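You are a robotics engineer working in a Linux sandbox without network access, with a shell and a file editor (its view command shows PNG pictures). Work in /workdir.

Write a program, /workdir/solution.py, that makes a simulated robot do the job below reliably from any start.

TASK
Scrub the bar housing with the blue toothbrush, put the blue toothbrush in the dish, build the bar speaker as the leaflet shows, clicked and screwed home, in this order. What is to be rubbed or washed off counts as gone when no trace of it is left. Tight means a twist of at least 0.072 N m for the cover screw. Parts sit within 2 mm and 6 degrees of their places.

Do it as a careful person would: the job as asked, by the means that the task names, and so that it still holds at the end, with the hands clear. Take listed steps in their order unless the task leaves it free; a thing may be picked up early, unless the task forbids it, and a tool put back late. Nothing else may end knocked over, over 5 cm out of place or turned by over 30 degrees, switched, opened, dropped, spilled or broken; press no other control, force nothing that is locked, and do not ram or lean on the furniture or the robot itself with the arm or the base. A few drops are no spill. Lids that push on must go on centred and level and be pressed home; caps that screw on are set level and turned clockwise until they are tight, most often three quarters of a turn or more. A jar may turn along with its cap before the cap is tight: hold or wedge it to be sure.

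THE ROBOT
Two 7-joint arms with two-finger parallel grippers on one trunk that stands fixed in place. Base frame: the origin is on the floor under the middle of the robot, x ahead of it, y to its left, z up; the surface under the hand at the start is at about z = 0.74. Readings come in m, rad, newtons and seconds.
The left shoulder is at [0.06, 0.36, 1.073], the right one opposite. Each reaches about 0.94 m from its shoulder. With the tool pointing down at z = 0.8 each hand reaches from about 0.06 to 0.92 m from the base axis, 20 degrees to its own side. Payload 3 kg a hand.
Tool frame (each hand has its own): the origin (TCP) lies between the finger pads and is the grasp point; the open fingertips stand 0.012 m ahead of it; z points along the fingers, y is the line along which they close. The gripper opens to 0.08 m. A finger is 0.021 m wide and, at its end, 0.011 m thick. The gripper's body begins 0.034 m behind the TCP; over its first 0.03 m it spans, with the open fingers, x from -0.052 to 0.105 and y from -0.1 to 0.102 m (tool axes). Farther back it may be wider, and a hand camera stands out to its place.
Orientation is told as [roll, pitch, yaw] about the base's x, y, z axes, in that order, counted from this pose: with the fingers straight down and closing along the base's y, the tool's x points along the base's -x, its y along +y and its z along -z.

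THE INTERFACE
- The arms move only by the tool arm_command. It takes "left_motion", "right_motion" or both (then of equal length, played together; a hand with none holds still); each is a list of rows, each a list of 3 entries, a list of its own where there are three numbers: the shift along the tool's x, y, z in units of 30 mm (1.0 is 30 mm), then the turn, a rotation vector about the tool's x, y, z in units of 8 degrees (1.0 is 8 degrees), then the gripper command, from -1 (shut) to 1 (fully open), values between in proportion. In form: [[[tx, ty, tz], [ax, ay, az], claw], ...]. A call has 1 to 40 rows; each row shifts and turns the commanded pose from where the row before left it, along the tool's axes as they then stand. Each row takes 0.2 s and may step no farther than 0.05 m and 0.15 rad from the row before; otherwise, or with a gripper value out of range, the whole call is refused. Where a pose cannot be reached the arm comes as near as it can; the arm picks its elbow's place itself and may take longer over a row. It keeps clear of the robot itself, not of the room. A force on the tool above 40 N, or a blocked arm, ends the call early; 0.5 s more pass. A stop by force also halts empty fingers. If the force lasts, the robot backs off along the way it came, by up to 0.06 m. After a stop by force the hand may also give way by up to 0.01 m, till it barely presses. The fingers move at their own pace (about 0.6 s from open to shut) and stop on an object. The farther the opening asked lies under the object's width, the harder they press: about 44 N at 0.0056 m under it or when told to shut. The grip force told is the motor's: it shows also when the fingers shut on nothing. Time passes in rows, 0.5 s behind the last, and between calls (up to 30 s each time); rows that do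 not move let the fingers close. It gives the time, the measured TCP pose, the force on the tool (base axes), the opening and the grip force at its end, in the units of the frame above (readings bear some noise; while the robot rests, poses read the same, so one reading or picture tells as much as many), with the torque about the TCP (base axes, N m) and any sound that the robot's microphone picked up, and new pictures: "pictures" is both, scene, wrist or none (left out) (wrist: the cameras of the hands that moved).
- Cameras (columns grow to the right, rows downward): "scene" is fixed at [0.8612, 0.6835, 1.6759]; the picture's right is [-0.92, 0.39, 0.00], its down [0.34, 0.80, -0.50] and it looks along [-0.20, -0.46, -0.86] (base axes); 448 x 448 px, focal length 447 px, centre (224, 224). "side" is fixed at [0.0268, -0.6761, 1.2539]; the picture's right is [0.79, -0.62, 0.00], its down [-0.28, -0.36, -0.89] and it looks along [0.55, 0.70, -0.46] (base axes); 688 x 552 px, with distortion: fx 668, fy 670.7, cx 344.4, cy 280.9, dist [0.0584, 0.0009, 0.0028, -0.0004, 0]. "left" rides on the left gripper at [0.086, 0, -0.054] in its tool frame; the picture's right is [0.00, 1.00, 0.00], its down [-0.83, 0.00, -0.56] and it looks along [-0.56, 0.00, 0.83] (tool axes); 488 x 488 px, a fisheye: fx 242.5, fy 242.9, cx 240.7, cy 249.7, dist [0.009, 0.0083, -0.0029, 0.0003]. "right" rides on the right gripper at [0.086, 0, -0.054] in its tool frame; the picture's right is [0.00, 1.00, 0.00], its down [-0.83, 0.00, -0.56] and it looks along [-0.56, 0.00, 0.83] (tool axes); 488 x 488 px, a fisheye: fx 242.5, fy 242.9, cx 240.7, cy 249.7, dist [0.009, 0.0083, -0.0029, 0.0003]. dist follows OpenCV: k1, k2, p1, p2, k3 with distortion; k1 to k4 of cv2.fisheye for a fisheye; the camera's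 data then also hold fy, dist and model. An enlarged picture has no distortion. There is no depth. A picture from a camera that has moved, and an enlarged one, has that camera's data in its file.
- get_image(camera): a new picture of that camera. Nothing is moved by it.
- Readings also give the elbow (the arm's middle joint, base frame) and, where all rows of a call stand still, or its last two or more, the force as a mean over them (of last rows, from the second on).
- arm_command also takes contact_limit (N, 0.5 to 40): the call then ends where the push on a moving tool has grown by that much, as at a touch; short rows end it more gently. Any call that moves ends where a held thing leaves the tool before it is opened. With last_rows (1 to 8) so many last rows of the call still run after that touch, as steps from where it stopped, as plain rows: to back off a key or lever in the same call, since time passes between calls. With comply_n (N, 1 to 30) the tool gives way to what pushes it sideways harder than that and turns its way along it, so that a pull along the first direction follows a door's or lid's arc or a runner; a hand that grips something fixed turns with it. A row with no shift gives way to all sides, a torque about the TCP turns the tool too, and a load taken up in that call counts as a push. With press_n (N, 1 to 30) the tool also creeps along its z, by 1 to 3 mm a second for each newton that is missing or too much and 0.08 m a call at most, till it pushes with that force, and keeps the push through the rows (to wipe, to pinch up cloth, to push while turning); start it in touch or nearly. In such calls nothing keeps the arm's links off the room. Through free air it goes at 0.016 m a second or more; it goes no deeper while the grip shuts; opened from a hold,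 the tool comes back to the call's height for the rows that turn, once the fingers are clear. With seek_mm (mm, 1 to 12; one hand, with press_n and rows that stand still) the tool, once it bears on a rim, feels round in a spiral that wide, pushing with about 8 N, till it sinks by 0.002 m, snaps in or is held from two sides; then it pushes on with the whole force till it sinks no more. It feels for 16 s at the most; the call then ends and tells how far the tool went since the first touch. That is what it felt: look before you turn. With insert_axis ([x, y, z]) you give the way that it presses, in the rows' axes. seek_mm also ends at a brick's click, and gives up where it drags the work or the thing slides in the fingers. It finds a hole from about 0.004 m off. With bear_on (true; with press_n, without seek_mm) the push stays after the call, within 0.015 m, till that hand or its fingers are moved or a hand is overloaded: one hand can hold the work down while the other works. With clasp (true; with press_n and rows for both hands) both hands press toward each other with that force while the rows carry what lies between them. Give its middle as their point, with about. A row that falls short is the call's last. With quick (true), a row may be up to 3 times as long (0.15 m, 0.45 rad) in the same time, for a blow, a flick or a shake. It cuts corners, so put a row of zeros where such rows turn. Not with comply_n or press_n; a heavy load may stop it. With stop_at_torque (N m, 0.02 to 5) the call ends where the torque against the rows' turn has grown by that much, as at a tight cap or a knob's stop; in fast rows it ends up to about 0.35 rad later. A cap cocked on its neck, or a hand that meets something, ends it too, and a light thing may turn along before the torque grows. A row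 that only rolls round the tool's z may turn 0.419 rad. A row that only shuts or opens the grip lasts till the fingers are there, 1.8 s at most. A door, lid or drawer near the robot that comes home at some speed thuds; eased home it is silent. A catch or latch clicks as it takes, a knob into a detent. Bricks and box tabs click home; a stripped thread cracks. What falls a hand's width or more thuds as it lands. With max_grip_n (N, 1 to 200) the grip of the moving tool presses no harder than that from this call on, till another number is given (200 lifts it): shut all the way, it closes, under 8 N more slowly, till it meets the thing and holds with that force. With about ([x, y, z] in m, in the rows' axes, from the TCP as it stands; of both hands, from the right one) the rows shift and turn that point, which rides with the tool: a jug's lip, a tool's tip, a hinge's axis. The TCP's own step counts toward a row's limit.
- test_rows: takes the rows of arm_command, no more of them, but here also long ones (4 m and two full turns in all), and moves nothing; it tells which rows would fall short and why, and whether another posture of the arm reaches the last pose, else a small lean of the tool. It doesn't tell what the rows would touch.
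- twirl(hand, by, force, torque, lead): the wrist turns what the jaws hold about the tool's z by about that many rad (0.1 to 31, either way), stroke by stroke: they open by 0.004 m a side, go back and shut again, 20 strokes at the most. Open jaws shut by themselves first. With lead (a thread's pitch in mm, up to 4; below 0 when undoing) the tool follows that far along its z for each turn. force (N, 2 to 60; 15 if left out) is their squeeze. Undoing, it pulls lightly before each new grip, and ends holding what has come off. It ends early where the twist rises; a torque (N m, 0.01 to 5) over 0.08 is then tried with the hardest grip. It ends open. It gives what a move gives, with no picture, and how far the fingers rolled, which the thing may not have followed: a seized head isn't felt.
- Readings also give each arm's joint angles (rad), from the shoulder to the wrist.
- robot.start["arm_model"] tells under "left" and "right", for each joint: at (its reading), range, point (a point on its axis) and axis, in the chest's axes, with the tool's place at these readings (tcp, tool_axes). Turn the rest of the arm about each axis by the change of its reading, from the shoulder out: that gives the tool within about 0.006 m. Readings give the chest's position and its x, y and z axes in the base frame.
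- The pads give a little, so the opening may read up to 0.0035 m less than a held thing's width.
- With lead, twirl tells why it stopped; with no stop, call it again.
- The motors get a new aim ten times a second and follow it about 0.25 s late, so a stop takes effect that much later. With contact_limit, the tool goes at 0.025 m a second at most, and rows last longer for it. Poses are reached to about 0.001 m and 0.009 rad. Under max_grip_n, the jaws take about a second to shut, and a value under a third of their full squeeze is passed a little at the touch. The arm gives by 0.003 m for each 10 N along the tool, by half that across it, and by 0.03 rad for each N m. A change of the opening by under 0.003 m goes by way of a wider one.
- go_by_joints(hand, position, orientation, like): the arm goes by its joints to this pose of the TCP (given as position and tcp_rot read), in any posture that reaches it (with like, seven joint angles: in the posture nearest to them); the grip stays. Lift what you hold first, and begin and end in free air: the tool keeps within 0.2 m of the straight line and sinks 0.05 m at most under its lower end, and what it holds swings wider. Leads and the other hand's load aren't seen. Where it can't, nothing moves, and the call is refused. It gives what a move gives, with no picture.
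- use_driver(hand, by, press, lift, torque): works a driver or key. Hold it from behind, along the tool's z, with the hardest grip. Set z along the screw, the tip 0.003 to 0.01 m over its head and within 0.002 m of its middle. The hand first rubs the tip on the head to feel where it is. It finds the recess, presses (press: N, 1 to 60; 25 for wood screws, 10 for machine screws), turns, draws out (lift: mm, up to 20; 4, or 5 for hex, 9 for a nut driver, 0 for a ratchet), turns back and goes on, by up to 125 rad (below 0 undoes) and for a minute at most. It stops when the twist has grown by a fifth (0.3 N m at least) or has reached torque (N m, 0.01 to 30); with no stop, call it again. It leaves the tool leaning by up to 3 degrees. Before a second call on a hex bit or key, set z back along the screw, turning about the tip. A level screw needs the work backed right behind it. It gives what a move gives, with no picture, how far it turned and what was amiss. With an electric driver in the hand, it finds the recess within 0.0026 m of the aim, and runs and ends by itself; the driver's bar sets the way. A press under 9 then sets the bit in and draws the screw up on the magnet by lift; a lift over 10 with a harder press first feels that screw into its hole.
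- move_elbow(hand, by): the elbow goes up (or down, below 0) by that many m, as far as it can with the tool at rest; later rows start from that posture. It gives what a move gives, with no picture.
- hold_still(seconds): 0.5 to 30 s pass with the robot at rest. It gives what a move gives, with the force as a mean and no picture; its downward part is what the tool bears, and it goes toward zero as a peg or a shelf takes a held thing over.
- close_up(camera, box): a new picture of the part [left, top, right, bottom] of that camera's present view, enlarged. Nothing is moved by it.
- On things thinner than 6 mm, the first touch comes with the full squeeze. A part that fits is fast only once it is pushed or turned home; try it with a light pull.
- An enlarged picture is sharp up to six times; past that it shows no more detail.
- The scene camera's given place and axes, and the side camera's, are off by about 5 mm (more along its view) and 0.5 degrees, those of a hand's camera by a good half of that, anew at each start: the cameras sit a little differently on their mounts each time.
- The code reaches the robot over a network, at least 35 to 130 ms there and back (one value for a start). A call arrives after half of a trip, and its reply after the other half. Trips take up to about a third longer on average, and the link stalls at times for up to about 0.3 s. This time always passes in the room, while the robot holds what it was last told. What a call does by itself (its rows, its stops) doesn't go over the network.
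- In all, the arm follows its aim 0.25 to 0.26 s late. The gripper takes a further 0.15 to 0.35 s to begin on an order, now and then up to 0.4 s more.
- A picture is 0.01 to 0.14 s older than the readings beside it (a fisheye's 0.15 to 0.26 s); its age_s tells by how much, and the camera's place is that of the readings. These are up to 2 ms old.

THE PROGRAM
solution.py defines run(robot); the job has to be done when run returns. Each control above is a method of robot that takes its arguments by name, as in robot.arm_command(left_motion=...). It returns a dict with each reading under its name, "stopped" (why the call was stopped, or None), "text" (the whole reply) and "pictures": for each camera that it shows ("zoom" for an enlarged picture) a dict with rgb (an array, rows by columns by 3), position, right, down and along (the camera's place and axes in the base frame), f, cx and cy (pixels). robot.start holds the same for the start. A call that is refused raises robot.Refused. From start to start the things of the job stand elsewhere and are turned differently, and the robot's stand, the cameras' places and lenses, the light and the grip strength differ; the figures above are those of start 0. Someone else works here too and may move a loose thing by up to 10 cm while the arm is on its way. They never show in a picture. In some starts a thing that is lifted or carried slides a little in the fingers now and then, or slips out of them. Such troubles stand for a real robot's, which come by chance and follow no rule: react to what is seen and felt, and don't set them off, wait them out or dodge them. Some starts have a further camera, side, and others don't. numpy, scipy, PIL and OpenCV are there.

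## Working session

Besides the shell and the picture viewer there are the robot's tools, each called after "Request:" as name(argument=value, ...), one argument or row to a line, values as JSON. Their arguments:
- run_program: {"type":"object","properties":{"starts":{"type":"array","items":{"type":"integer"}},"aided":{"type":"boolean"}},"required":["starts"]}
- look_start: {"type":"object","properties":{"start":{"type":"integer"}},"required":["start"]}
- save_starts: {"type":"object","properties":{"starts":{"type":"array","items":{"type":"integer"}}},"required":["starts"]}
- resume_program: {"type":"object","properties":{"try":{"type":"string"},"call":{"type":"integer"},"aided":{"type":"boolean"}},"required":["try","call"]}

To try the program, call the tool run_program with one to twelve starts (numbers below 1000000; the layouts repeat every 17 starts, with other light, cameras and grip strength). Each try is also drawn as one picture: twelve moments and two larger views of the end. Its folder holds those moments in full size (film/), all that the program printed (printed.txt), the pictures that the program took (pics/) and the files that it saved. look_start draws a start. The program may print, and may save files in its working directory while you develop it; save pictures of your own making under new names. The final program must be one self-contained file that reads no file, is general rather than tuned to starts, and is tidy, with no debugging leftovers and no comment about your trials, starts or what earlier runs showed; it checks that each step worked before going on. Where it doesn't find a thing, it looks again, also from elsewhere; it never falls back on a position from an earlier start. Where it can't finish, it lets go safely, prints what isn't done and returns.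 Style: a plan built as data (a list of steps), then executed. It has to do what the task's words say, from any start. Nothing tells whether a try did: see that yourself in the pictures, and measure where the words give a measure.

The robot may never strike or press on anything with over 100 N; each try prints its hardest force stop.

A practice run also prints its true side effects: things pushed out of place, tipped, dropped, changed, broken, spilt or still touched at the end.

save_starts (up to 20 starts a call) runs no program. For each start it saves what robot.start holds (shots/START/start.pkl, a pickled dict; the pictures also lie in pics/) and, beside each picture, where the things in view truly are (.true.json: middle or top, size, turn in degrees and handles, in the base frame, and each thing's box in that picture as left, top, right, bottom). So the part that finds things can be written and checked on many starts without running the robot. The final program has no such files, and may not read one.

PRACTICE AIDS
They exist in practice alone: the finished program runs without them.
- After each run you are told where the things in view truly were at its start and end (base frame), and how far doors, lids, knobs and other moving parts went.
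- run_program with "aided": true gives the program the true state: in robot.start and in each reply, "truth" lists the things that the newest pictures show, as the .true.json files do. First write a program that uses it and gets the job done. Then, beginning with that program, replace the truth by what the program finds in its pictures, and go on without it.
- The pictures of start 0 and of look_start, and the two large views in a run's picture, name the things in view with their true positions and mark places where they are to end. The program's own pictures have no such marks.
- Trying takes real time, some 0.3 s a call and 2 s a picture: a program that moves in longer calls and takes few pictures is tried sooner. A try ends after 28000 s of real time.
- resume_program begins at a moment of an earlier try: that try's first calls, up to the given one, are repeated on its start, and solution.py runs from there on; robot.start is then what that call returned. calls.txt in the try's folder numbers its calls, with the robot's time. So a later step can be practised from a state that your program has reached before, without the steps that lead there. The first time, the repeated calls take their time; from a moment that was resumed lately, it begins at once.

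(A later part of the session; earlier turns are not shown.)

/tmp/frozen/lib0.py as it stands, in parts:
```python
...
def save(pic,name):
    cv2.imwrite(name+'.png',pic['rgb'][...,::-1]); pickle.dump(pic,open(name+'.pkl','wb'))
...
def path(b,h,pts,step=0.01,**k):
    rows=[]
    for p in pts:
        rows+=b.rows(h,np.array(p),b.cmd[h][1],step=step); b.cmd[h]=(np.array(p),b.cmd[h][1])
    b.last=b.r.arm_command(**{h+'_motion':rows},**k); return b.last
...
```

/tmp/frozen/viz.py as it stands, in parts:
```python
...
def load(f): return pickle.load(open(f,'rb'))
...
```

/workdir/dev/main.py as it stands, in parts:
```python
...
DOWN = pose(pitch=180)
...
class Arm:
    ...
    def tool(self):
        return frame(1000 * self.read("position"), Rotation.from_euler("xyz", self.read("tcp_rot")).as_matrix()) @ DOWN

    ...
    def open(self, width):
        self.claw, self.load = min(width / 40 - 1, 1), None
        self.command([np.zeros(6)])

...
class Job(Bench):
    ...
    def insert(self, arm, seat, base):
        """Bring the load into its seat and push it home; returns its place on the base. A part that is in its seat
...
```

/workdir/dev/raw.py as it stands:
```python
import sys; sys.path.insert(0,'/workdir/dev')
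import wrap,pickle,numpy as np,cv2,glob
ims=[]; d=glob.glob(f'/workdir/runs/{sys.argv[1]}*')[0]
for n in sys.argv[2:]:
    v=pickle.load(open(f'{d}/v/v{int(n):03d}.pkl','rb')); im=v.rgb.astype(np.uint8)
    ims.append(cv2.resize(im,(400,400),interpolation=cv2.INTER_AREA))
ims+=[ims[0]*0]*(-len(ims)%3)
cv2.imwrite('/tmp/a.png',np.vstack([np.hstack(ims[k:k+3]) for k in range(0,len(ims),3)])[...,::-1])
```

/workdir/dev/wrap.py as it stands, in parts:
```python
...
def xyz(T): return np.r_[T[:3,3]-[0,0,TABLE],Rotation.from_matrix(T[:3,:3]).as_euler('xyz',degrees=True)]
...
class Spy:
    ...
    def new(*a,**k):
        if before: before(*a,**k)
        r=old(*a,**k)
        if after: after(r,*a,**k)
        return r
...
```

```bash
cd /workdir; python3 dev/raw.py 069_start79 32 34 35 136; cp /tmp/a.png /tmp/b.png;  python3 dev/raw.py 069_start49 49 51; cp /tmp/a.png /tmp/c.png; python3 dev/raw.py 069_start36 40 41 42 44; cp /tmp/a.png /tmp/d.png; python3 dev/raw.py 069_start37 62 63 64 66; python3 -c "
from PIL import Image
ims=[Image.open('/tmp/%s.png'%n) for n in 'bcda']; print([i.size for i in ims])
ims=[i.resize((1600,int(i.height*1600/i.width))) if i.width>1600 else i for i in ims]
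o=Image.new('RGB',(max(i.width for i in ims),sum(i.height for i in ims))); y=0
for i in ims: o.paste(i,(0,y)); y+=i.height
o.save('/tmp/e.png')"; grep -n "def holds_brush" -A28 src/4_vision.py; grep -n "def fallen_brush" -A22 src/4_vision.py; cd runs; grep -h "sits" 069_start*/log.txt | wc -l; for s in 33 36 37 38 44 49 57 65 75 79; do awk '/STEP [56] /{p=1} /STEP 7 /{p=0} p' 069_start$s/log.txt | grep "conta=3.*TOUCH\|sits\|fit gasket.* n1[0-9][0-9][0-9] " | cut -c1-125 | sed "s/^/$s /" | head -7; done
```

```text
[(1200, 800), (1200, 400), (1200, 800), (1200, 800)]
450:def holds_brush(dish):
451-    """Whether the dish's pictures show the toothbrush's blue patches inside it."""
452-    grid = around(dish.middle, 130, 1)
453-    within = (np.abs(carried(inv(dish.pose), grid.places())[..., :2]) < (31, 115)).all(-1)
454-    return (mosaic(dish.views, ["blue"], grid, TABLE + 12, [])[0]["blue"][within] > 0.5).sum() > 150
455-
456-
457-def mat_area(views, area):
458-    """The corners of the level rectangle that the mat covers within the area."""
459-    grid = Grid(*area, 3)
460-    mat = cv2.morphologyEx((mosaic(views, ["mat"], grid, TABLE, [])[0]["mat"] > 0.8).astype(np.uint8),
461-                           cv2.MORPH_OPEN, grid.disc(9))
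462-    cells = [np.flatnonzero(mat.sum(axis) > 0.2 * mat.sum(axis).max())[[0, -1]] for axis in (1, 0)]
463-    return grid.low + np.transpose(cells) * grid.cell + [[2], [-2]]
438:def fallen_brush(views, area, others):
439-    """The fit of a toothbrush that may lie on other things, and on any of its sides. The first view is from above."""
440-    guesses = [Guess(Body(BRUSH, pose(x, y, TABLE + z, yaw=yaw + flip)), (4, 4, 4, 3, 3, 3))
441-               for _, x, y, yaw, _ in sightings(BRUSH, views[:1], area, [], TABLE + 10, 2)
442-               for flip in (0, 180) for z in (-3, 10, 23)]
443-    if not guesses:
444-        return Fit(Body(BRUSH, pose()))
445-    axis = measure(guesses, views, others, 5).body.pose @ pose(z=12)
446-    return measure([Guess(Body(BRUSH, axis @ pose(pitch=roll) @ pose(z=-12)), (1, 1, 1, 1, 10, 1), axis)
447-                    for roll in range(0, 360, 45)], views, others, 8)
448-
449-
450-def holds_brush(dish):
451-    """Whether the dish's pictures show the toothbrush's blue patches inside it."""
452-    grid = around(dish.middle, 130, 1)
453-    within = (np.abs(carried(inv(dish.pose), grid.places())[..., :2]) < (31, 115)).all(-1)
454-    return (mosaic(dish.views, ["blue"], grid, TABLE + 12, [])[0]["blue"][within] > 0.5).sum() > 150
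455-
456-
457-def mat_area(views, area):
458-    """The corners of the level rectangle that the mat covers within the area."""
459-    grid = Grid(*area, 3)
460-    mat = cv2.morphologyEx((mosaic(views, ["mat"], grid, TABLE, [])[0]["mat"] > 0.8).astype(np.uint8),
167
33  247  621 1349   fit gasket [464.1 186.7  45.1   0.7   0.9 -30.2] d [ 0.1 -0.4  0.1  1.2  0.7  0. ] e0.65 c0.91 o1.00 n1480  
33  250  626 1357    . arm l 9 conta=3 [463.5 186.8  31.8] [  0.7  -1.  -90.2] F [-0.7 -0.4  0.5] o56.5 q7,22,12 TOUCH
33  260  638 1376   sits True [ 0.   0.3  0.4  0.3 -0.1 -0. ] clicked False
33  275  664 1409   fit gasket [464.3 -50.   45.5   0.3  -0.8 -30.1] d [ 0.2 -1.   0.1  0.2 -0.6 -0. ] e0.71 c0.97 o1.00 n1480  
33  278  669 1414    . arm l 9 conta=3 [464.3 -48.5  31.4] [ -0.4  -0.6 -90. ] F [-1.1  0.1  1.4] o56.9 q43,34,2 TOUCH
33  287  679 1432   sits True [-0.1  0.7  0.4  0.2 -0.1 -0. ] clicked False
36  187  463 1160   fit gasket [563.7  86.3  46.7   0.1   1.9 -29.8] d [-0.2 -0.8  0.2  1.1  1.3 -0.1] e0.61 c0.89 o1.00 n1475  
36  190  468 1166    . arm l 9 conta=3 [562.   89.1  35.7] [  0.9  -1.2 -89.7] F [ 0.   0.1 -0.4] o56.5 q6,35,21 TOUCH
36  206  490 1194   sits False [-0.7  1.2  4.7  5.7  6.4 -0. ] clicked False
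36  233  548 1276    . arm r 35 conta=3 [ 770.3 -323.   212.3] [ 0.2  0.2 90. ] F [ 1.1  0.4 -3.1] o41.9 q-3,36,7 TOUCH
36  254  601 1344   fit gasket [564.1  86.8  43.2   1.2  -0.9  44.9] d [ 0.7 -0.7  0.   1.4 -0.3  0. ] e0.63 c0.86 o1.00 n1490  
36  257  605 1350    . arm l 9 conta=3 [564.   88.9  39. ] [ -1.5  -0.2 -45.1] F [-0.4 -0.1  0.5] o56.6 q27,33,1 TOUCH
36  263  612 1361   fit gasket [564.1  86.9  44.4   0.2  -0.2  44.9] d [ 0.1 -0.2 -0.   0.4  0.1  0. ] e0.64 c0.89 o1.00 n1495  
37  274  688 1570   fit gasket [563.7  90.4  47.8  -0.1   1.2 -29.8] d [ 0.  -0.5  2.3  0.5  1.1  0. ] e0.65 c0.84 o0.70 n1575  
37  277  693 1578    . arm l 9 conta=3 [563.5  90.5  31.9] [  1.   -0.5 -89.9] F [-0.4 -0.4 -0.7] o56.6 q10,35,16 TOUCH
37  287  704 1596   sits True [-0.   0.7  0.   0.3 -0.2 -0. ] clicked False
37  303  732 1633   fit gasket [ 565.5 -147.9   44.1   -0.     2.3  -29.7] d [-0.2 -1.5  0.2  1.1  2.1 -0. ] e0.62 c0.95 o1.00 n
37  306  736 1641    . arm l 9 conta=3 [ 564.9 -142.1   37.1] [  2.1  -1.1 -89.9] F [ 0.1 -0.4 -0.1] o56.8 q41,51,5 TOUCH
37  321  759 1673   sits False [ 1.6  4.6  9.7 18.9  2.1 -0. ] clicked False
37  362  849 1797    . arm r 35 conta=3 [ 770.6 -322.3  201. ] [ 0.5  0.  90.2] F [ 0.6  1.1 -4.2] o41.8 q-8,37,14 TOUCH
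38  209  503 1196   fit gasket [413.7 138.   45.3   0.3   0.4 -14.6] d [-0.  -1.2  0.2  0.4 -0.1  0. ] e0.62 c0.90 o1.00 n1535  
38  212  508 1203    . arm l 9 conta=3 [414.8 139.9  31.6] [ -0.6  -0.5 -89.6] F [0.2 0.1 0.5] o56.4 q16,20,12 TOUCH
38  222  520 1220   sits True [-0.2  0.6  0.1  0.8  0.2  0. ] clicked False
38  238  546 1252   fit gasket [414.  -97.2  44.9   1.1   0.5 -30. ] d [-0.  -0.  -0.   1.  -0.1 -0. ] e0.69 c0.96 o1.00 n1490  
38  241  552 1260    . arm l 9 conta=3 [414.5 -96.8  31.2] [ -0.2  -0.6 -89.9] F [ 0.2 -0.1  0.7] o56.1 q51,34,1 TOUCH
38  250  562 1277   sits True [-0.2  0.   0.8  0.6  0.  -0. ] clicked False
44  213  516 1231   fit gasket [412.9 186.8  48.    1.2   6.1 -29. ] d [-0.5 -0.1  3.1  3.9  4.7  0.4] e0.64 c0.92 o0.70 n1550  
44  216  521 1237    . arm l 10 conta=3 [413.  187.1  35.5] [  4.7  -3.  -90.2] F [ 0.5 -0.3  1.3] o56.4 q11,19,6 TOUCH
44  222  528 1248   fit gasket [413.6 186.2  45.1  -0.3  -0.1 -30.1] d [ 0.  -0.1  0.  -0.1  0.2  0. ] e0.66 c0.82 o1.00 n1470  
44  225  532 1254    . arm l 10 conta=3 [411.8 187.6  35.3] [  4.8  -3.5 -90.7] F [0.3 0.6 0.8] o56.4 q11,19,6 TOUCH
44  231  539 1265   fit gasket [413.  186.8  45.7   0.1   0.2 -29.6] d [ 0. -0. -0. -0.  0.  0.] e0.65 c0.81 o1.00 n1470  v047
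44  234  544 1272    . arm l 10 conta=3 [413.4 187.6  35.1] [  4.7  -3.  -90.2] F [-0.4 -0.5  1.5] o56.4 q10,19,7 TOUCH
44  239  553 1281    . arm l 8 conta=3 [382.6 455.4  24. ] [  5.   -3.5 -60.6] F [0.  0.6 0.3] o56.4 q-21,18,-4 TOUCH
49  191  474 1174   fit gasket [564.5  86.5  44.9   0.1  -0.8 -29.9] d [ 0.  -1.   0.2 -0.1 -0.8 -0. ] e0.63 c0.82 o1.00 n1515  
49  194  479 1180    . arm l 9 conta=3 [564.   87.7  31.4] [ -0.6  -0.2 -89.9] F [-0.3  0.9  0.7] o57.0 q6,36,21 TOUCH
49  204  491 1196   sits True [ 0.1  0.2 -0.   0.2  0.3 -0. ] clicked False
49  219  517 1227   fit gasket [ 564.7 -148.7   44.9    0.8    0.6  -29.8] d [ 0.  -0.5  0.   0.9 -0.  -0. ] e0.69 c0.96 o1.00 n
49  222  523 1234    . arm l 9 conta=3 [ 563.6 -147.8   31.1] [  0.   -0.8 -89.9] F [ 0.8  0.7 -0.1] o56.6 q39,53,8 TOUCH
49  231  533 1252   sits True [ 0.1 -0.   0.1  0.1  0.   0. ] clicked False
57  200  470 1173   fit gasket [412.2 186.3  43.1   0.5   2.5 -29.8] d [-0.2 -1.1  0.2  1.2  2.   0. ] e0.59 c0.90 o1.00 n1515  
57  203  475 1179    . arm l 9 conta=3 [413.  187.2  32.5] [  1.8  -0.6 -90. ] F [ 0.  -0.2  0.2] o56.1 q14,18,7 TOUCH
57  213  487 1196   sits True [-0.8  0.1  0.7  0.5  0.1  0. ] clicked False
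57  229  515 1227   fit gasket [413.9 -50.4  44.5  -0.8  -0.  -45. ] d [-0.  -1.7  0.3 -0.4  0.4 -0. ] e0.61 c0.97 o1.00 n1510  
57  232  520 1233    . arm l 9 conta=3 [414.2 -47.6  32.7] [  0.3   0.7 -89.9] F [0.1 0.3 0.5] o56.5 q50,30,-1 TOUCH
57  241  530 1249   sits True [ 0.2  0.8  0.4  0.3  0.1 -0. ] clicked False
65  184  469 1174   fit gasket [563.2  85.2  44.4  -0.5   1.1 -30.1] d [-0.3 -1.4  0.2  0.3  1.4 -0.1] e0.51 c0.77 o1.00 n1535  
65  187  474 1180    . arm l 9 conta=3 [563.1  88.2  32. ] [  1.3   0.3 -90. ] F [-0.1  0.4  0.1] o56.4 q7,36,20 TOUCH
65  197  487 1197   sits True [-0.1  0.7  0.2 -0.1 -0.2 -0. ] clicked False
65  212  513 1228   fit gasket [ 563.9 -151.8   44.9    0.2    1.4  -29.6] d [-0.3 -1.2  0.2  1.1  1.2 -0. ] e0.66 c0.96 o1.00 n
65  215  519 1235    . arm l 9 conta=3 [ 563.5 -150.    32.1] [  1.   -1.4 -90. ] F [0.2 0.5 0.4] o56.8 q39,53,8 TOUCH
65  224  530 1253   sits True [-0.   0.7  0.5  0.4  0.3 -0. ] clicked False
75  185  467 1184   fit gasket [514.8 187.6  45.8   1.1   1.5 -29.8] d [ 0.2 -0.4  0.   1.8  0.6 -0. ] e0.66 c0.90 o1.00 n1520  
75  188  472 1190    . arm l 9 conta=3 [514.5 188.2  32. ] [  0.7  -1.9 -89.8] F [-0.2  0.7 -0.8] o56.5 q-0,27,17 TOUCH
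75  198  484 1206   sits True [ 0.3  0.3  0.4  0.5 -0.  -0. ] clicked False
75  213  511 1239   fit gasket [513.9 -50.1  45.4  -0.8   0.6 -15.2] d [-0.  -1.8  0.3 -0.7  1.1  0. ] e0.64 c0.93 o1.00 n1575  
75  216  516 1246    . arm l 9 conta=3 [513.3 -47.2  32. ] [  1.2   0.2 -90.2] F [-0.6 -0.9  0.6] o56.7 q39,38,3 TOUCH
75  225  527 1261   sits True [-0.1  0.9  0.4  0.3  0.3 -0. ] clicked False
79  293  733 1497   fit gasket [613.6 137.2  44.4  -0.1   1.5 -30.2] d [-0.1 -1.2  0.2  0.8  1.3  0. ] e0.63 c0.85 o1.00 n1505  
79  296  738 1506    . arm l 9 conta=3 [613.1 139.1  32.2] [  1.2  -1.3 -90.2] F [ 0.1 -0.2  0.8] o56.7 q12,36,9 TOUCH
79  305  748 1524   sits True [-0.2  0.5  0.   0.3 -0.2 -0. ] clicked False
79  324  779 1576   fit gasket [613.8 -98.6  44.7   0.3   0.2 -29.8] d [ 0.1 -0.5  0.1  0.5  0.   0. ] e0.71 c0.93 o1.00 n1530  
79  327  784 1585    . arm l 9 conta=3 [613.1 -96.7  31.2] [  0.2  -0.9 -89.8] F [-0.6 -0.6  0.5] o56.7 q31,54,10 TOUCH
79  336  794 1606   sits True [ 0.4  0.4  0.5  0.4 -0.1 -0. ] clicked False
```

View /tmp/e.png

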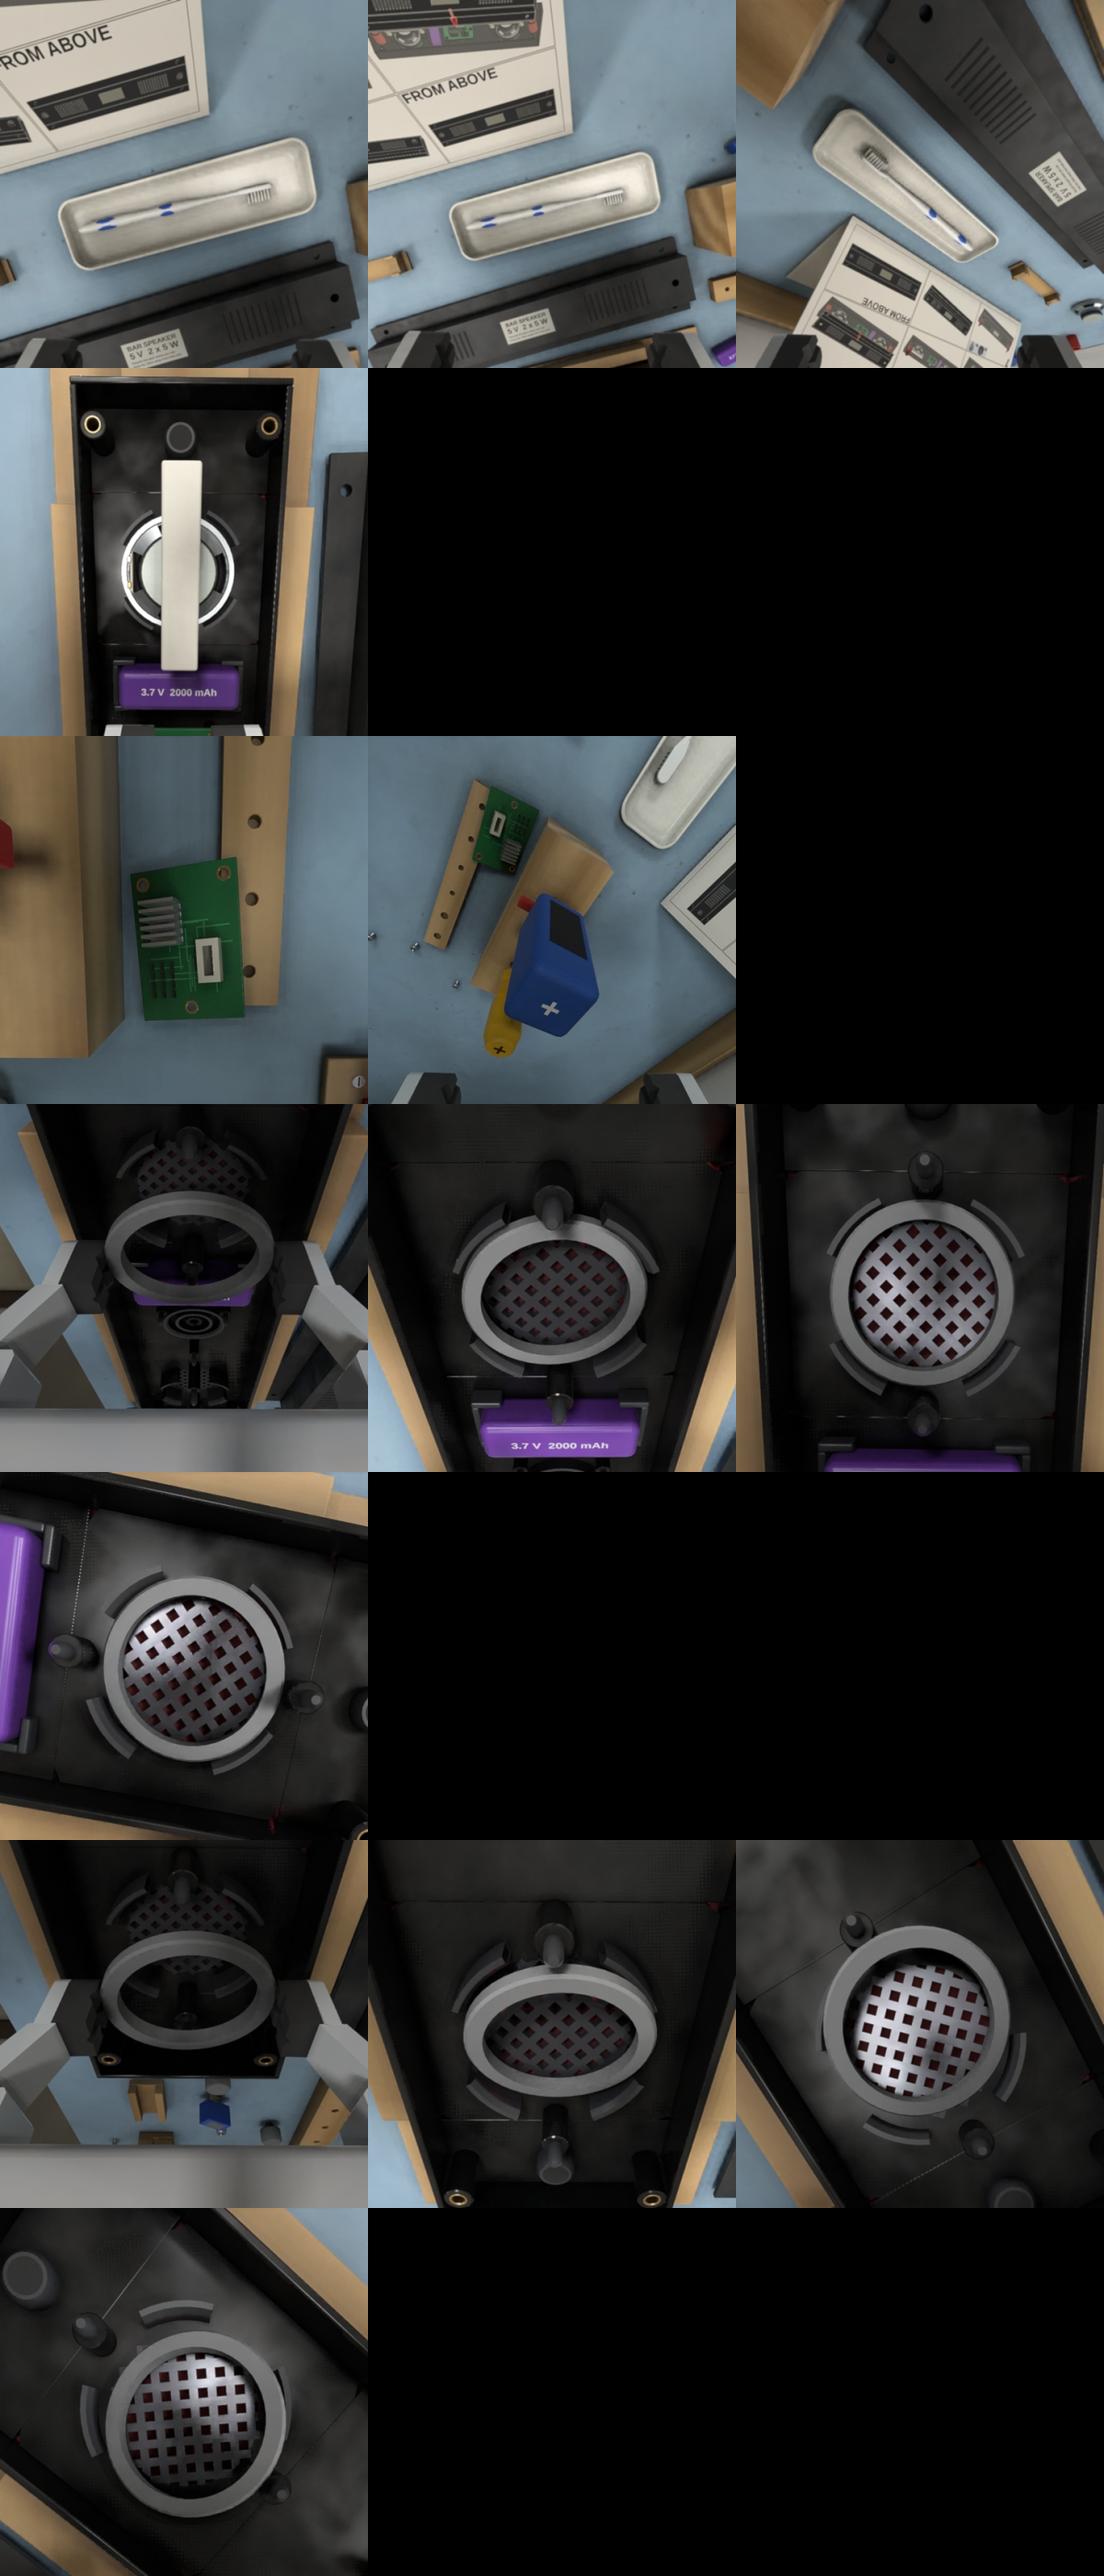

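```bash
cd /workdir; export OMP_NUM_THREADS=1; cat > /tmp/g.py <<'P'
import sys,glob,pickle; sys.path.insert(0,'/workdir/dev')
import wrap; from wrap import *
for d in sorted(glob.glob('runs/069_start*')):
    for f in sorted(glob.glob(d+'/v/f*_gasket.pkl'))[:14]:
        g,names,others,fit=pickle.load(open(f,'rb'))
        if len(names)==1 and len(g)>=2 and not others:
            v=pickle.load(open(d+'/v/'+names[0]+'.pkl','rb'))
            T=inv(v.tool)
            print(d[-2:],f.split('/')[-1][:10],'tool',xyz(v.tool@DOWN)[:5],'guess',(T@g[0].body.pose)[:3,3],(T@g[0].body.pose)[:2,2]*57,'fit',(T@fit.body.pose)[:3,3],(T@fit.body.pose)[:2,2]*57,'e%.2f'%fit.edges)
P
python3 /tmp/g.py; awk '$1>=288 && $1<=304' runs/069_start37/log.txt | cut -c1-140; awk '$1>=195 && $1<=213' runs/069_start44/log.txt | cut -c1-140
```

```text
33 f0247_v045 tool [464.  187.4  57.6   0.3  -0.1] guess [-0.3 -0.  12.6] [ 0.1 -0. ] fit [-0.7  0.1 12.5] [-1.1  0.7] e0.65
33 f0275_v050 tool [464.1 -48.8  57.4   0.3  -0.7] guess [-0.1  0.  12. ] [-0.3 -0. ] fit [-1.   0.2 11.9] [-0.5 -0.6] e0.71
36 f0187_v040 tool [564.   86.4  59.   -0.3  -0. ] guess [ 0.7  0.  12.4] [-0.  0.] fit [-0.1 -0.2 12.3] [-1.1  1.3] e0.61
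36 f0254_v052 tool [563.5  87.5  56.3  -0.2   0.5] guess [-0.   0.  13.1] [ 0.1 -0. ] fit [-1.  -0.  13.1] [-0.7 -1.2] e0.63
36 f0263_v053 tool [563.3  88.1  57.5  -1.1  -0.8] guess [-1.  -0.  13.1] [-0.7 -1.2] fit [-1.2 -0.  13.1] [-1.  -1.4] e0.64
37 f0274_v057 tool [563.7  91.   57.9   0.   -0. ] guess [-0.1  0.  12.3] [-0.1 -0. ] fit [-0.6  0.  10.1] [-0.6  1.1] e0.65
37 f0303_v062 tool [ 565.7 -144.9   57.5    0.1    0. ] guess [-1.5  0.  13.7] [-0.  0.] fit [-3.  -0.2 13.4] [-1.1  2.1] e0.62
38 f0209_v044 tool [413.8 139.2  58.8  -0.4  -0. ] guess [ 0.   0.  13.7] [0. 0.] fit [-1.2 -0.  13.5] [-0.4 -0.1] e0.62
38 f0238_v049 tool [414.  -96.7  57.6   0.    0.4] guess [-0.6 -0.  12.6] [ 0.2 -0. ] fit [-0.6 -0.  12.7] [-0.8 -0.1] e0.69
44 f0213_v045 tool [413.4 186.9  57.4   0.    0.7] guess [-0.1  0.  12.5] [0.5 0. ] fit [-0.2 -0.5  9.4] [-3.4  4.7] e0.64
44 f0222_v046 tool [413.2 187.   54.5   4.8  -3.5] guess [-0.2 -0.5  9.4] [-3.4  4.7] fit [-0.2 -0.4  9.4] [-3.2  4.8] e0.66
44 f0231_v047 tool [412.7 187.6  55.1   4.7  -3. ] guess [-0.2 -0.4  9.4] [-3.2  4.8] fit [-0.3 -0.4  9.4] [-3.2  4.8] e0.65
44 f0266_v051 tool [412.7 186.6  57.9  -0.3  -0.2] guess [ 0.3  0.  12.7] [-0.2 -0. ] fit [-1.1 -0.1 12.5] [-0.4 -1.5] e0.62
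44 f0295_v056 tool [414.  -48.7  57.9  -0.1   0.4] guess [-0.4  0.  13.2] [ 0.1 -0. ] fit [-1.2 -0.3 13.1] [-0.9  0.2] e0.70
49 f0191_v041 tool [564.5  87.3  56.8  -0.   -0.4] guess [ 0.3  0.  12.1] [-0.1  0. ] fit [-0.7  0.  11.9] [ 0.  -0.7] e0.63
49 f0219_v046 tool [ 564.7 -148.    57.7   -0.2    0.3] guess [-0.3  0.  12.8] [ 0.2 -0. ] fit [-0.8  0.  12.8] [-0.8 -0. ] e0.69
57 f0200_v041 tool [412.4 187.   55.2   0.    0.8] guess [ 0.2  0.  12.3] [ 0.4 -0. ] fit [-0.9 -0.2 12.1] [-0.9  1.9] e0.59
57 f0229_v046 tool [413.9 -47.9  56.8  -0.1  -0. ] guess [-0.8  0.  12.6] [0.1 0. ] fit [-2.5 -0.  12.3] [0.5 0.4] e0.61
65 f0184_v040 tool [563.4  87.3  56.7   0.2   0.1] guess [-0.7  0.  12.6] [0.3 0. ] fit [-2.1 -0.3 12.3] [-0.   1.4] e0.51
65 f0212_v045 tool [ 564.2 -151.5   57.4    0.1   -0.3] guess [ 1.   0.  12.7] [-0.1  0. ] fit [-0.2 -0.3 12.5] [-1.2  1.1] e0.66
75 f0185_v040 tool [514.7 188.2  58.   -0.1   0.1] guess [-0.3  0.  12.3] [0.2 0. ] fit [-0.7  0.2 12.2] [-1.6  0.6] e0.66
75 f0213_v045 tool [513.9 -48.7  57.2   0.3  -0.1] guess [ 0.5  0.  12.1] [-0.2  0. ] fit [-1.3 -0.  11.8] [0.5 1.1] e0.64
79 f0293_v068 tool [613.7 138.7  56.2   0.   -0.3] guess [-0.2  0.  12. ] [-0.2 -0. ] fit [-1.5 -0.1 11.8] [-1.   1.3] e0.63
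79 f0324_v074 tool [613.7 -97.4  57.8   0.1  -0.4] guess [-0.7  0.  13.2] [-0.3 -0. ] fit [-1.1  0.1 13.1] [-0.8  0. ] e0.71
 288  709 1600    . arm l 13 [589.3 270.3  99.2] [ 0.  23.7  0. ] F [-0.3  0.3  0. ] o59.5 q21,31,-13 
 290  711 1603   pic v060 left
 290  711 1604   search gasket | [530.5 269.    9.3   0.2  -0.   -0. ] e0.65 c0.98 q0.59 v060
 290  711 1605   grasp gasket left [ -0.    0.   12.8   0.   -0.  -60. ] open 68 cost 0.1
 291  713 1606    . arm l 1 [589.3 270.1  99.1] [ 0.1 23.7 -0.1] F [ 0.2 -0.2  0.4] o67.4 q21,31,-13 
 292  715 1608    . arm l 9 [528.5 266.6  60.8] [  0.5   0.3 -59.8] F [ 0.   0.  -1.3] o67.4 q15,20,-3 
 294  717 1611   pic v061 left
 294  717 1613   fit gasket [530.5 268.8  10.4  -0.2  -0.1   0. ] d [-0.  -0.2  1.  -0.4 -0.1 -0. ] e0.57 c0.93 o0.93 n4276  v060 v061
 295  718 1614    . arm l 1 [530.  269.   53.4] [ -0.1  -0.2 -59.7] F [ 0.5  0.3 -0.2] o67.4 q16,21,-4 
 296  720 1616    . arm l 7 conta=4 [529.5 270.9  23.8] [  0.   -0.2 -59.7] F [-0.1 -0.2  0.2] o67.4 q15,26,-3 
 297  721 1617    . arm l 1 [529.  269.7  24. ] [  0.   -0.2 -59.7] F [-0.2  0.6  0.7] o67.4 q15,26,-3 
 298  723 1619    . arm l 1 [529.  269.7  23.8] [  0.   -0.2 -59.8] F [ 1.  -0.4 -0.6] o56.8 q15,26,-3 
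 300  729 1627    . arm l 17 [ 561.9 -149.8   68.5] [  0.   -0.1 -89.9] F [-0.4 -0.9  0.3] o56.8 q41,49,5 
 301  730 1629    . arm l 3 conta=6 [ 565.6 -145.    57.5] [  0.    0.  -89.8] F [-0.6 -0.1  1. ] o56.8 q41,50,5 
 303  732 1633   pic v062 left
 303  732 1633   fit gasket [ 565.5 -147.9   44.1   -0.     2.3  -29.7] d [-0.2 -1.5  0.2  1.1  2.1 -0. ] e0.62 c0.95 o1.00 n1565  v062
 303  732 1633   fit housing [563.8 -29.   -0.    0.   -0.   -0.1] d [ 0.2 -0.   0.  -0.   0.  -0.1] e0.56 c0.87 o1.00 n3092  v062
 304  733 1635    . arm l 2 [ 564.6 -141.7   57.6] [  2.2  -1.1 -89.9] F [-0.3  0.8  0.2] o56.8 q41,48,5 
 195  489 1198    . arm l 8 [442.4 455.9  99.4] [ 0.2 24.1  0.5] F [ 0.4 -0.3 -0.2] o15.5 q-15,12,3 
 197  490 1200   pic v042 left
 197  490 1201   search gasket | [385.4 456.8   9.9   8.4   1.    0.1] e0.71 c0.95 q0.60 v042
 197  490 1201   grasp gasket left [ -0.    0.   12.8   0.   -0.  -60. ] open 68 cost 0.8
 198  493 1203    . arm l 1 [442.4 456.3  99.6] [ 0.2 24.   0.5] F [0.  0.5 0.1] o68.5 q-15,12,3 
 199  496 1205    . arm l 9 [385.9 455.4  61.3] [  3.6   8.  -59.5] F [ 0.3 -0.4 -0.6] o68.5 q-17,7,-4 
 201  498 1207   pic v043 left
 201  498 1208   fit gasket [385.5 456.4   9.9  -0.1  -0.1   0. ] d [ 0.  -0.4 -0.  -8.5 -1.1 -0. ] e0.64 c0.93 o0.93 n4254  v042 v043
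 201  498 1209   grasp gasket left [ -0.    0.   12.8   0.   -0.  -60. ] open 68 cost 0.2
 202  500 1211    . arm l 1 [386.1 455.5  61.4] [  3.6   8.  -59.4] F [ 0.1  0.3 -0.4] o68.5 q-17,7,-4 
 203  501 1212    . arm l 3 [386.  456.6  63.2] [  0.    0.3 -59.8] F [ 0.4 -1.  -0.1] o68.5 q-31,6,12 
 205  503 1215   pic v044 left
 205  503 1216   fit gasket [385.4 456.4   9.7  -0.1  -0.2   0. ] d [-0.   0.  -0.2 -0.1 -0.1 -0. ] e0.63 c0.92 o0.93 n6672  v042 v043 v044
 206  505 1218    . arm l 1 [385.7 456.9  53.3] [  0.    0.4 -59.8] F [-0.7  0.4  1. ] o68.5 q-29,9,9 
 207  507 1220    . arm l 7 conta=4 [385.1 456.3  22.2] [  0.    0.3 -59.8] F [0.3 0.6 1. ] o68.5 q-21,17,-0 
 208  508 1222    . arm l 1 [383.3 455.3  21.9] [  0.    0.2 -59.7] F [-4.3  1.1  1.8] o56.4 q-21,17,-0 
 210  513 1227    . arm l 13 [415.8 187.7  66.7] [  0.1   0.7 -89.7] F [ 0.1 -0.4 -0.1] o56.4 q-3,12,24 
 211  514 1228    . arm l 2 conta=6 [413.3 186.7  57.4] [  0.1   0.7 -89.6] F [-0.4 -0.6  0.6] o56.4 q-1,14,22 
 213  516 1231   pic v045 left
 213  516 1231   fit gasket [412.9 186.8  48.    1.2   6.1 -29. ] d [-0.5 -0.1  3.1  3.9  4.7  0.4] e0.64 c0.92 o0.70 n1550  v045
 213  516 1231   fit housing [413.3  68.4   0.1   0.    0.    0. ] d [ 0.1 -0.3 -0.  -0.   0.  -0. ] e0.57 c0.97 o1.00 n3687  v045
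```

```bash
cd /workdir/runs; showa(){ awk -v a=$2 -v b=$3 '$1>=a && $1<=b' 069_start$1/log.txt | grep -v "pic v" | cut -c1-${4:-250}; }; show(){ showa "$@" | grep -v "hol r\|hol l"; }; show 33 883 1000 150 | grep "grasp\|search\|fit screw\|TOUCH" | head -50; echo; show 33 680 698 150; echo; show 44 307 311 330; echo; show 57 349 442 150 | grep "grasp\|search\|fit blue\|TOUCH"
```

```text
 883 1722 3110   fit screw [425.5 252.   33.5  -0.3  -0.2  90.1] d [-0.1 -0.4 -0.4  0.1 -0.1 -0. ] e0.74 c0.87 o1.00 n694  v151 v152
 886 1729 3120   search screw | [ 734. -231.    0.   -0.   -0.    0.] e0.87 c0.85 q0.78 v153
 886 1729 3123   grasp screw right none
 886 1729 3123   grasp screw left none
 891 1744 3139   grasp screw right none
 891 1744 3140   grasp screw left none
 891 1744 3146   grasp screw right none
 891 1744 3146   grasp screw left none
 897 1761 3162   grasp electric driver right [  0.   0. 191.   0.  -0.  90.] open 51 cost 2.4
 906 1776 3181   grasp screw right none
 906 1776 3181   grasp screw left none
 919 1803 3237   search screw | [ 736.7 -231.4    2.5   79.     0.    35.2] e0.56 c0.68 q0.37 | [ 709.5 -230.5    0.     0.    -0.    -0. ] e0.18 c0.3
 919 1803 3238   grasp screw right none
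 919 1803 3238   grasp screw left none
 934 1830 3287   search screw | [ 735.  -245.3    2.5   78.9   -0.    27.7] e0.59 c0.69 q0.40 | [ 709.4 -230.4    0.    -0.    -0.     0. ] e0.20 c0.3
 934 1830 3288   grasp screw right none
 934 1830 3289   grasp screw left none
 947 1856 3330   search screw | [ 728.5 -251.3    2.5   78.9   -0.    -1.9] e0.62 c0.74 q0.46 v166
 947 1856 3331   grasp screw right none
 947 1856 3332   grasp screw left none
 960 1887 3380   search screw | [ 731.2 -262.9    2.5   79.    -0.    22.8] e0.59 c0.69 q0.41 | [ 708.9 -305.4    0.    -0.    -0.     0. ] e0.17 c0.3
 960 1887 3381   grasp screw right none
 960 1887 3381   grasp screw left none
 973 1911 3422   search screw | [ 730.8 -274.2    2.5   79.    -0.    -7.1] e0.57 c0.73 q0.40 | [ 709.1 -305.4    0.    -0.    -0.     0. ] e0.19 c0.3
 973 1911 3423   grasp screw right none
 973 1911 3423   grasp screw left none
 986 1939 3476   search screw | [ 735.4 -287.     2.5   79.    -0.    18.6] e0.58 c0.76 q0.41 | [ 719.  -311.1    2.5   79.2    0.   -89.6] e0.30 c0.2
 986 1939 3477   grasp screw right none
 986 1939 3477   grasp screw left none
 999 1964 3527   search screw | [ 731.1 -301.     2.5   79.    -0.     0.4] e0.53 c0.79 q0.40 | [ 719.1 -301.2    2.5   79.2    0.   -89.7] e0.29 c0.2
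 999 1964 3528   grasp screw right none
 999 1964 3529   grasp screw left none

 680 1397 2545    . arm r 3 conta=6 [464.  251.8  84.1] [ -0.2  -0.4 105.4] F [-0.4 -0.1 -1. ] o18.3 q43,52,17 
 682 1399 2549   fit rubber foot [463.9 252.8  65.   -0.1  -0.4  60.3] d [ 0.   0.3  0.  -0.1 -0.   0. ] e0.42 c0.39 o1.00 n469 BAD v121
 682 1399 2549   fit cover [465.   71.6  31.5   0.1  -0.2   0.4] d [ 0.   0.1 -0.  -0.   0.  -0. ] e0.68 c0.87 o1.00 n1815  v121
 683 1400 2551    . arm r 2 [464.  251.8  83.9] [ -0.2  -0.4 105.4] F [ 0.2 -0.2  1. ] o18.3 q43,52,17 
 684 1401 2552    . arm r 2 conta=3 [463.9 251.7  79.8] [ -0.2  -0.4 105.4] F [0.  0.2 0.2] o18.3 q44,52,17 
 685 1402 2554    . arm r 5 conta=3 [464.  251.8  76.2] [ -0.2  -0.4 105.4] F [0.8 0.4 0.8] o18.3 q44,53,17 TOUCH
 686 1405 2565    . arm r 8 press=10 [464.  251.9  70.6] [ -0.2  -0.4 105.4] F [-2.7 -5.8 20.2] o16.5 q44,53,17 
 687 1407 2576    . arm r 8 press=14 [464.1 252.1  70.5] [ -0.3  -0.4 105.4] F [-0.8 -3.3 12.8] o16.5 q44,53,17 
 688 1409 2588    . arm r 8 press=18 [464.2 252.2  70.5] [ -0.3  -0.4 105.3] F [-2.5 -4.  17.8] o16.5 q44,53,17 
 690 1411 2597    . arm r 1 [463.6 251.6  70.6] [ -0.3  -0.5 105.4] F [0.6 1.6 4.7] o16.5 q44,53,17 
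 691 1412 2606    . arm r 1 [463.5 251.4  70.6] [ -0.2  -0.3 105.4] F [-0.4  0.9  0.7] o19.6 q44,53,17 
 692 1414 2608    . arm r 2 [462.9 251.4 118.7] [ -0.2  -0.3 105.4] F [ 0.4 -0.5 -0.4] o19.6 q43,48,18 
 693 1415 2609    . arm r 3 [460.1 266.1 144.1] [  0.2 -10.8 105.3] F [-0.2 -0.1 -0.2] o19.6 q38,46,23 
 696 1420 2614    . arm r 11 [423.5 292.3 121.9] [  0.3  23.9 135.3] F [-0.2  0.4 -1.1] o19.6 q59,58,12 
 698 1421 2618   fit cover [465.3  71.3  31.5   0.1  -0.2   0.3] d [ 0.3 -0.2 -0.  -0.   0.  -0. ] e0.69 c0.79 o1.00 n5270  v122 v123
 698 1421 2618   fit rubber foot [463.9 251.9  54.2  -0.6   0.2  60.3] d [-0.3 -0.4  0.1 -0.5 -0.3 -0. ] e0.62 c0.98 o1.00 n1082  v122 v123
 698 1421 2618   sits True [-0.3 -0.4  0.1 -0.5 -0.3 -0. ] clicked False
 698 1421 2618 SETBACK the rubber foot does not sit in its place
 698 1421 2619   grasp rubber foot left [   0.    0.   19.    0.   -0. -120.] open 28 cost 0.4

 307  660 1421   fit housing [413.9  68.6   0.1   0.    0.   -0.2] d [-0.4 -0.2 -0.   0.   0.   0. ] e0.67 c0.80 o1.00 n8445  v057 v058
 307  660 1422   fit gasket [414.1 -49.   12.7   0.4   0.3 -45.2] d [ 0.6  0.4  0.2  0.5 -0.1 -0. ] e0.67 c0.88 o1.00 n3115  v057 v058
 307  660 1422   sits True [ 0.6  0.4  0.2  0.5 -0.1 -0. ] clicked False
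 307  660 1422 STEP 7 fit the main board
 308  667 1428    . arm l 23 [510.3 613.  312.2] [-0.2 -0.3  0. ] F [-0.4  0.5  0.6] o60.2 q5,-5,-34 
 309  669 1430    . go_ l 0 [510.4 612.8 312. ] [-0.2 -0.3 -0.1] F [0.6 0.1 0.1] o60.2 q-25,-4,-4 
 310  673 1433    . arm r 18 [ 521.3 -158.6  179. ] [-1.7 23.1 71.3] F [-0.1  0.6  0.8] o24.0 q-20,21,51  stopped in row 17 (right hand): the force on the tool passed its limit at 40 N (the readings are from after the stop); the commanded pose is now the m
 310  673 1433 SETBACK the right arm did not get through: stopped in row 17 (right hand): the force on the tool passed its limit at 40 N (the readings are from after the stop); the commanded pose is now the measured one
 311  674 1435    . arm r 2 [ 522.1 -159.6  241.8] [-1.6 22.9 71.3] F [0.6 0.  0.2] o24.0 q-23,12,54 

 354  736 1554   search blue plug | [ 336.    -9.     6.1 -176.3   89.3  -74.1] e0.73 c0.97 q0.64 | [318.7  -0.6  22.3  90.   -0.  102.5] e0.33 c0.81 
 354  736 1558   grasp blue plug right none
 354  736 1560   grasp blue plug left none
 357  752 1578   grasp blue plug right none
 357  752 1578   grasp blue plug left none
 357  752 1579   grasp blue plug right [ -8.    3.5   9.7 -90.   -0.   90. ] open 29 cost 29.3
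 357  752 1580   grasp blue plug left none
 361  765 1596   fit blue plug [ 335.9   -9.1    6.4 -104.9   88.4   -2.6] d [-0.  -0.   0.3  0.6 -1.5  0.2] e0.58 c0.87 o0.90 n1714  v068 v070
 363  769 1601    . arm r 6 conta=4 [330.9  -0.5  16.5] [   0.6    1.5 -167.8] F [ 0.3  0.2 -0.5] o29.1 q26,28,20 TOUCH
 369  779 1619   search blue plug | [336.   -8.6   6.  173.5  89.8 -83.7] e0.69 c0.98 q0.61 | [318.2   0.2  22.2  90.   -0.  102.1] e0.39 c0.77 q0.23 
 369  779 1622   grasp blue plug right none
 369  779 1625   grasp blue plug left none
 373  796 1642   grasp blue plug right none
 373  796 1643   grasp blue plug left none
 373  796 1644   grasp blue plug right [ -8.    3.5   9.7  90.    0.  -90. ] open 29 cost 29.4
 373  796 1646   grasp blue plug left none
 379  809 1661   fit blue plug [336.1  -8.9   5.6 -55.3  89.2  47.5] d [ 0.1 -0.3 -0.4  0.8 -0.5  0.1] e0.59 c0.96 o0.90 n1771  v071 v073
 381  814 1665    . arm r 7 conta=4 [333.9   0.6  19.1] [ 0.5 -0.6 12.9] F [-1.2  0.   2.9] o29.1 q55,25,-2 TOUCH
 385  820 1677   search blue plug | [335.8  -9.2   6.  159.5  89.8 -98.4] e0.78 c0.97 q0.68 v074
 385  820 1680   grasp blue plug right none
 385  820 1681   grasp blue plug left none
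 388  834 1697   grasp blue plug right none
 388  834 1697   grasp blue plug left none
 388  834 1698   grasp blue plug right [ -9.5   2.7   9.7 -90.    0.   70. ] open 29 cost 33.9
 388  834 1699   grasp blue plug left none
 393  849 1716   fit blue plug [ 335.7   -9.5    6.5 -130.7   86.9  -27.6] d [-0.  -0.3  0.5 -1.2 -2.8  0.9] e0.62 c0.93 o0.90 n2047  v074 v076
 395  853 1719    . arm r 6 conta=4 [330.7   0.3  27.8] [   2.3   22.3 -166.4] F [-0.7 -0.1  1.6] o28.5 q98,33,-27 TOUCH
 402  862 1737   search blue plug | [335.5  -8.8   6.2 169.7  89.2 -87.9] e0.74 c0.96 q0.65 v077
 411  883 1760   grasp electric driver right [  0.   0. 191.   0.  -0.  90.] open 51 cost 2.4
 421  899 1779   grasp blue plug right [ -8.    3.5   9.7  90.    0.  -90. ] open 29 cost 23.2
 421  899 1780   grasp blue plug left [ -8.    3.5   9.7 -90.   -0.   90. ] open 29 cost 23.1
 428  917 1812    . arm r 35 conta=3 [ 619.9 -221.9  196.9] [ 0.3  0.9 89.4] F [-1.   0.2 -4. ] o41.8 q26,15,-12 TOUCH
 432  922 1822   grasp blue plug right none
 432  922 1824   grasp blue plug left none
 435  932 1837   grasp blue plug right none
 435  932 1838   grasp blue plug left none
 435  932 1840   grasp blue plug right [ -8.    3.5   9.7 -90.   -0.   90. ] open 29 cost 34.3
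 435  932 1841   grasp blue plug left none
 439  944 1854   fit blue plug [ 335.9   -9.4    6.1 -143.1   88.1  -38.5] d [ 0.4 -0.6 -0.1 -0.4 -1.4  2.2] e0.48 c0.88 o0.90 n1827  v077 v083
 441  949 1858    . arm r 7 conta=4 [330.1   0.7  16. ] [   1.5    1.1 -165.5] F [ 0.1 -0.2  0.5] o30.0 q44,25,6 TOUCH
```

```bash
cd /workdir; python3 dev/raw.py 069_start57 $(awk '$1>=349 && $1<=446' runs/069_start57/log.txt | grep "pic v" | awk '{print substr($5,2)+0}' | sed -n '1p;3p;4p;6p;$p'); grep -h "out of reach\|did not get" runs/06[78]*/log.txt | cut -c1-260 | head
```

```text
 374  869 1743    . arm r 7 conta=4 [ 501.7 -413.2   40.8] [  0.1 -28.1  -2.4] F [-0.1  0.  -0.4] o31.8 q-21,29,14  right hand out of reach, approached as far as the arm can: row 3 (row 3: joint 6 at its end (1 is at the shoulder); short by 0.007 m and 0.0 rad
 374  869 1743 SETBACK the right arm did not get through: out of reach
 388  905 1800    . arm r 7 conta=4 [ 501.6 -414.4   39.5] [ -0.4 -28.   -1.9] F [ 0.6 -0.2 -0.2] o31.8 q-19,29,10  right hand out of reach, approached as far as the arm can: row 3 (row 3: joint 6 at its end (1 is at the shoulder); short by 0.006 m and 0.0 rad
 388  905 1800 SETBACK the right arm did not get through: out of reach
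 403  944 1859    . arm r 7 conta=4 [ 502.3 -414.6   37.6] [  0.3 -27.9  -3. ] F [-0.4 -0.9 -0.7] o31.8 q-17,29,9  right hand out of reach, approached as far as the arm can: row 3 (row 3: joint 6 at its end (1 is at the shoulder); short by 0.003 m and 0.0 rad)
 403  944 1859 SETBACK the right arm did not get through: out of reach
 140  344 1032 SETBACK the right arm did not get through: stopped in row 6 (right hand): the held thing left the tool; the commanded pose is now the measured one
```

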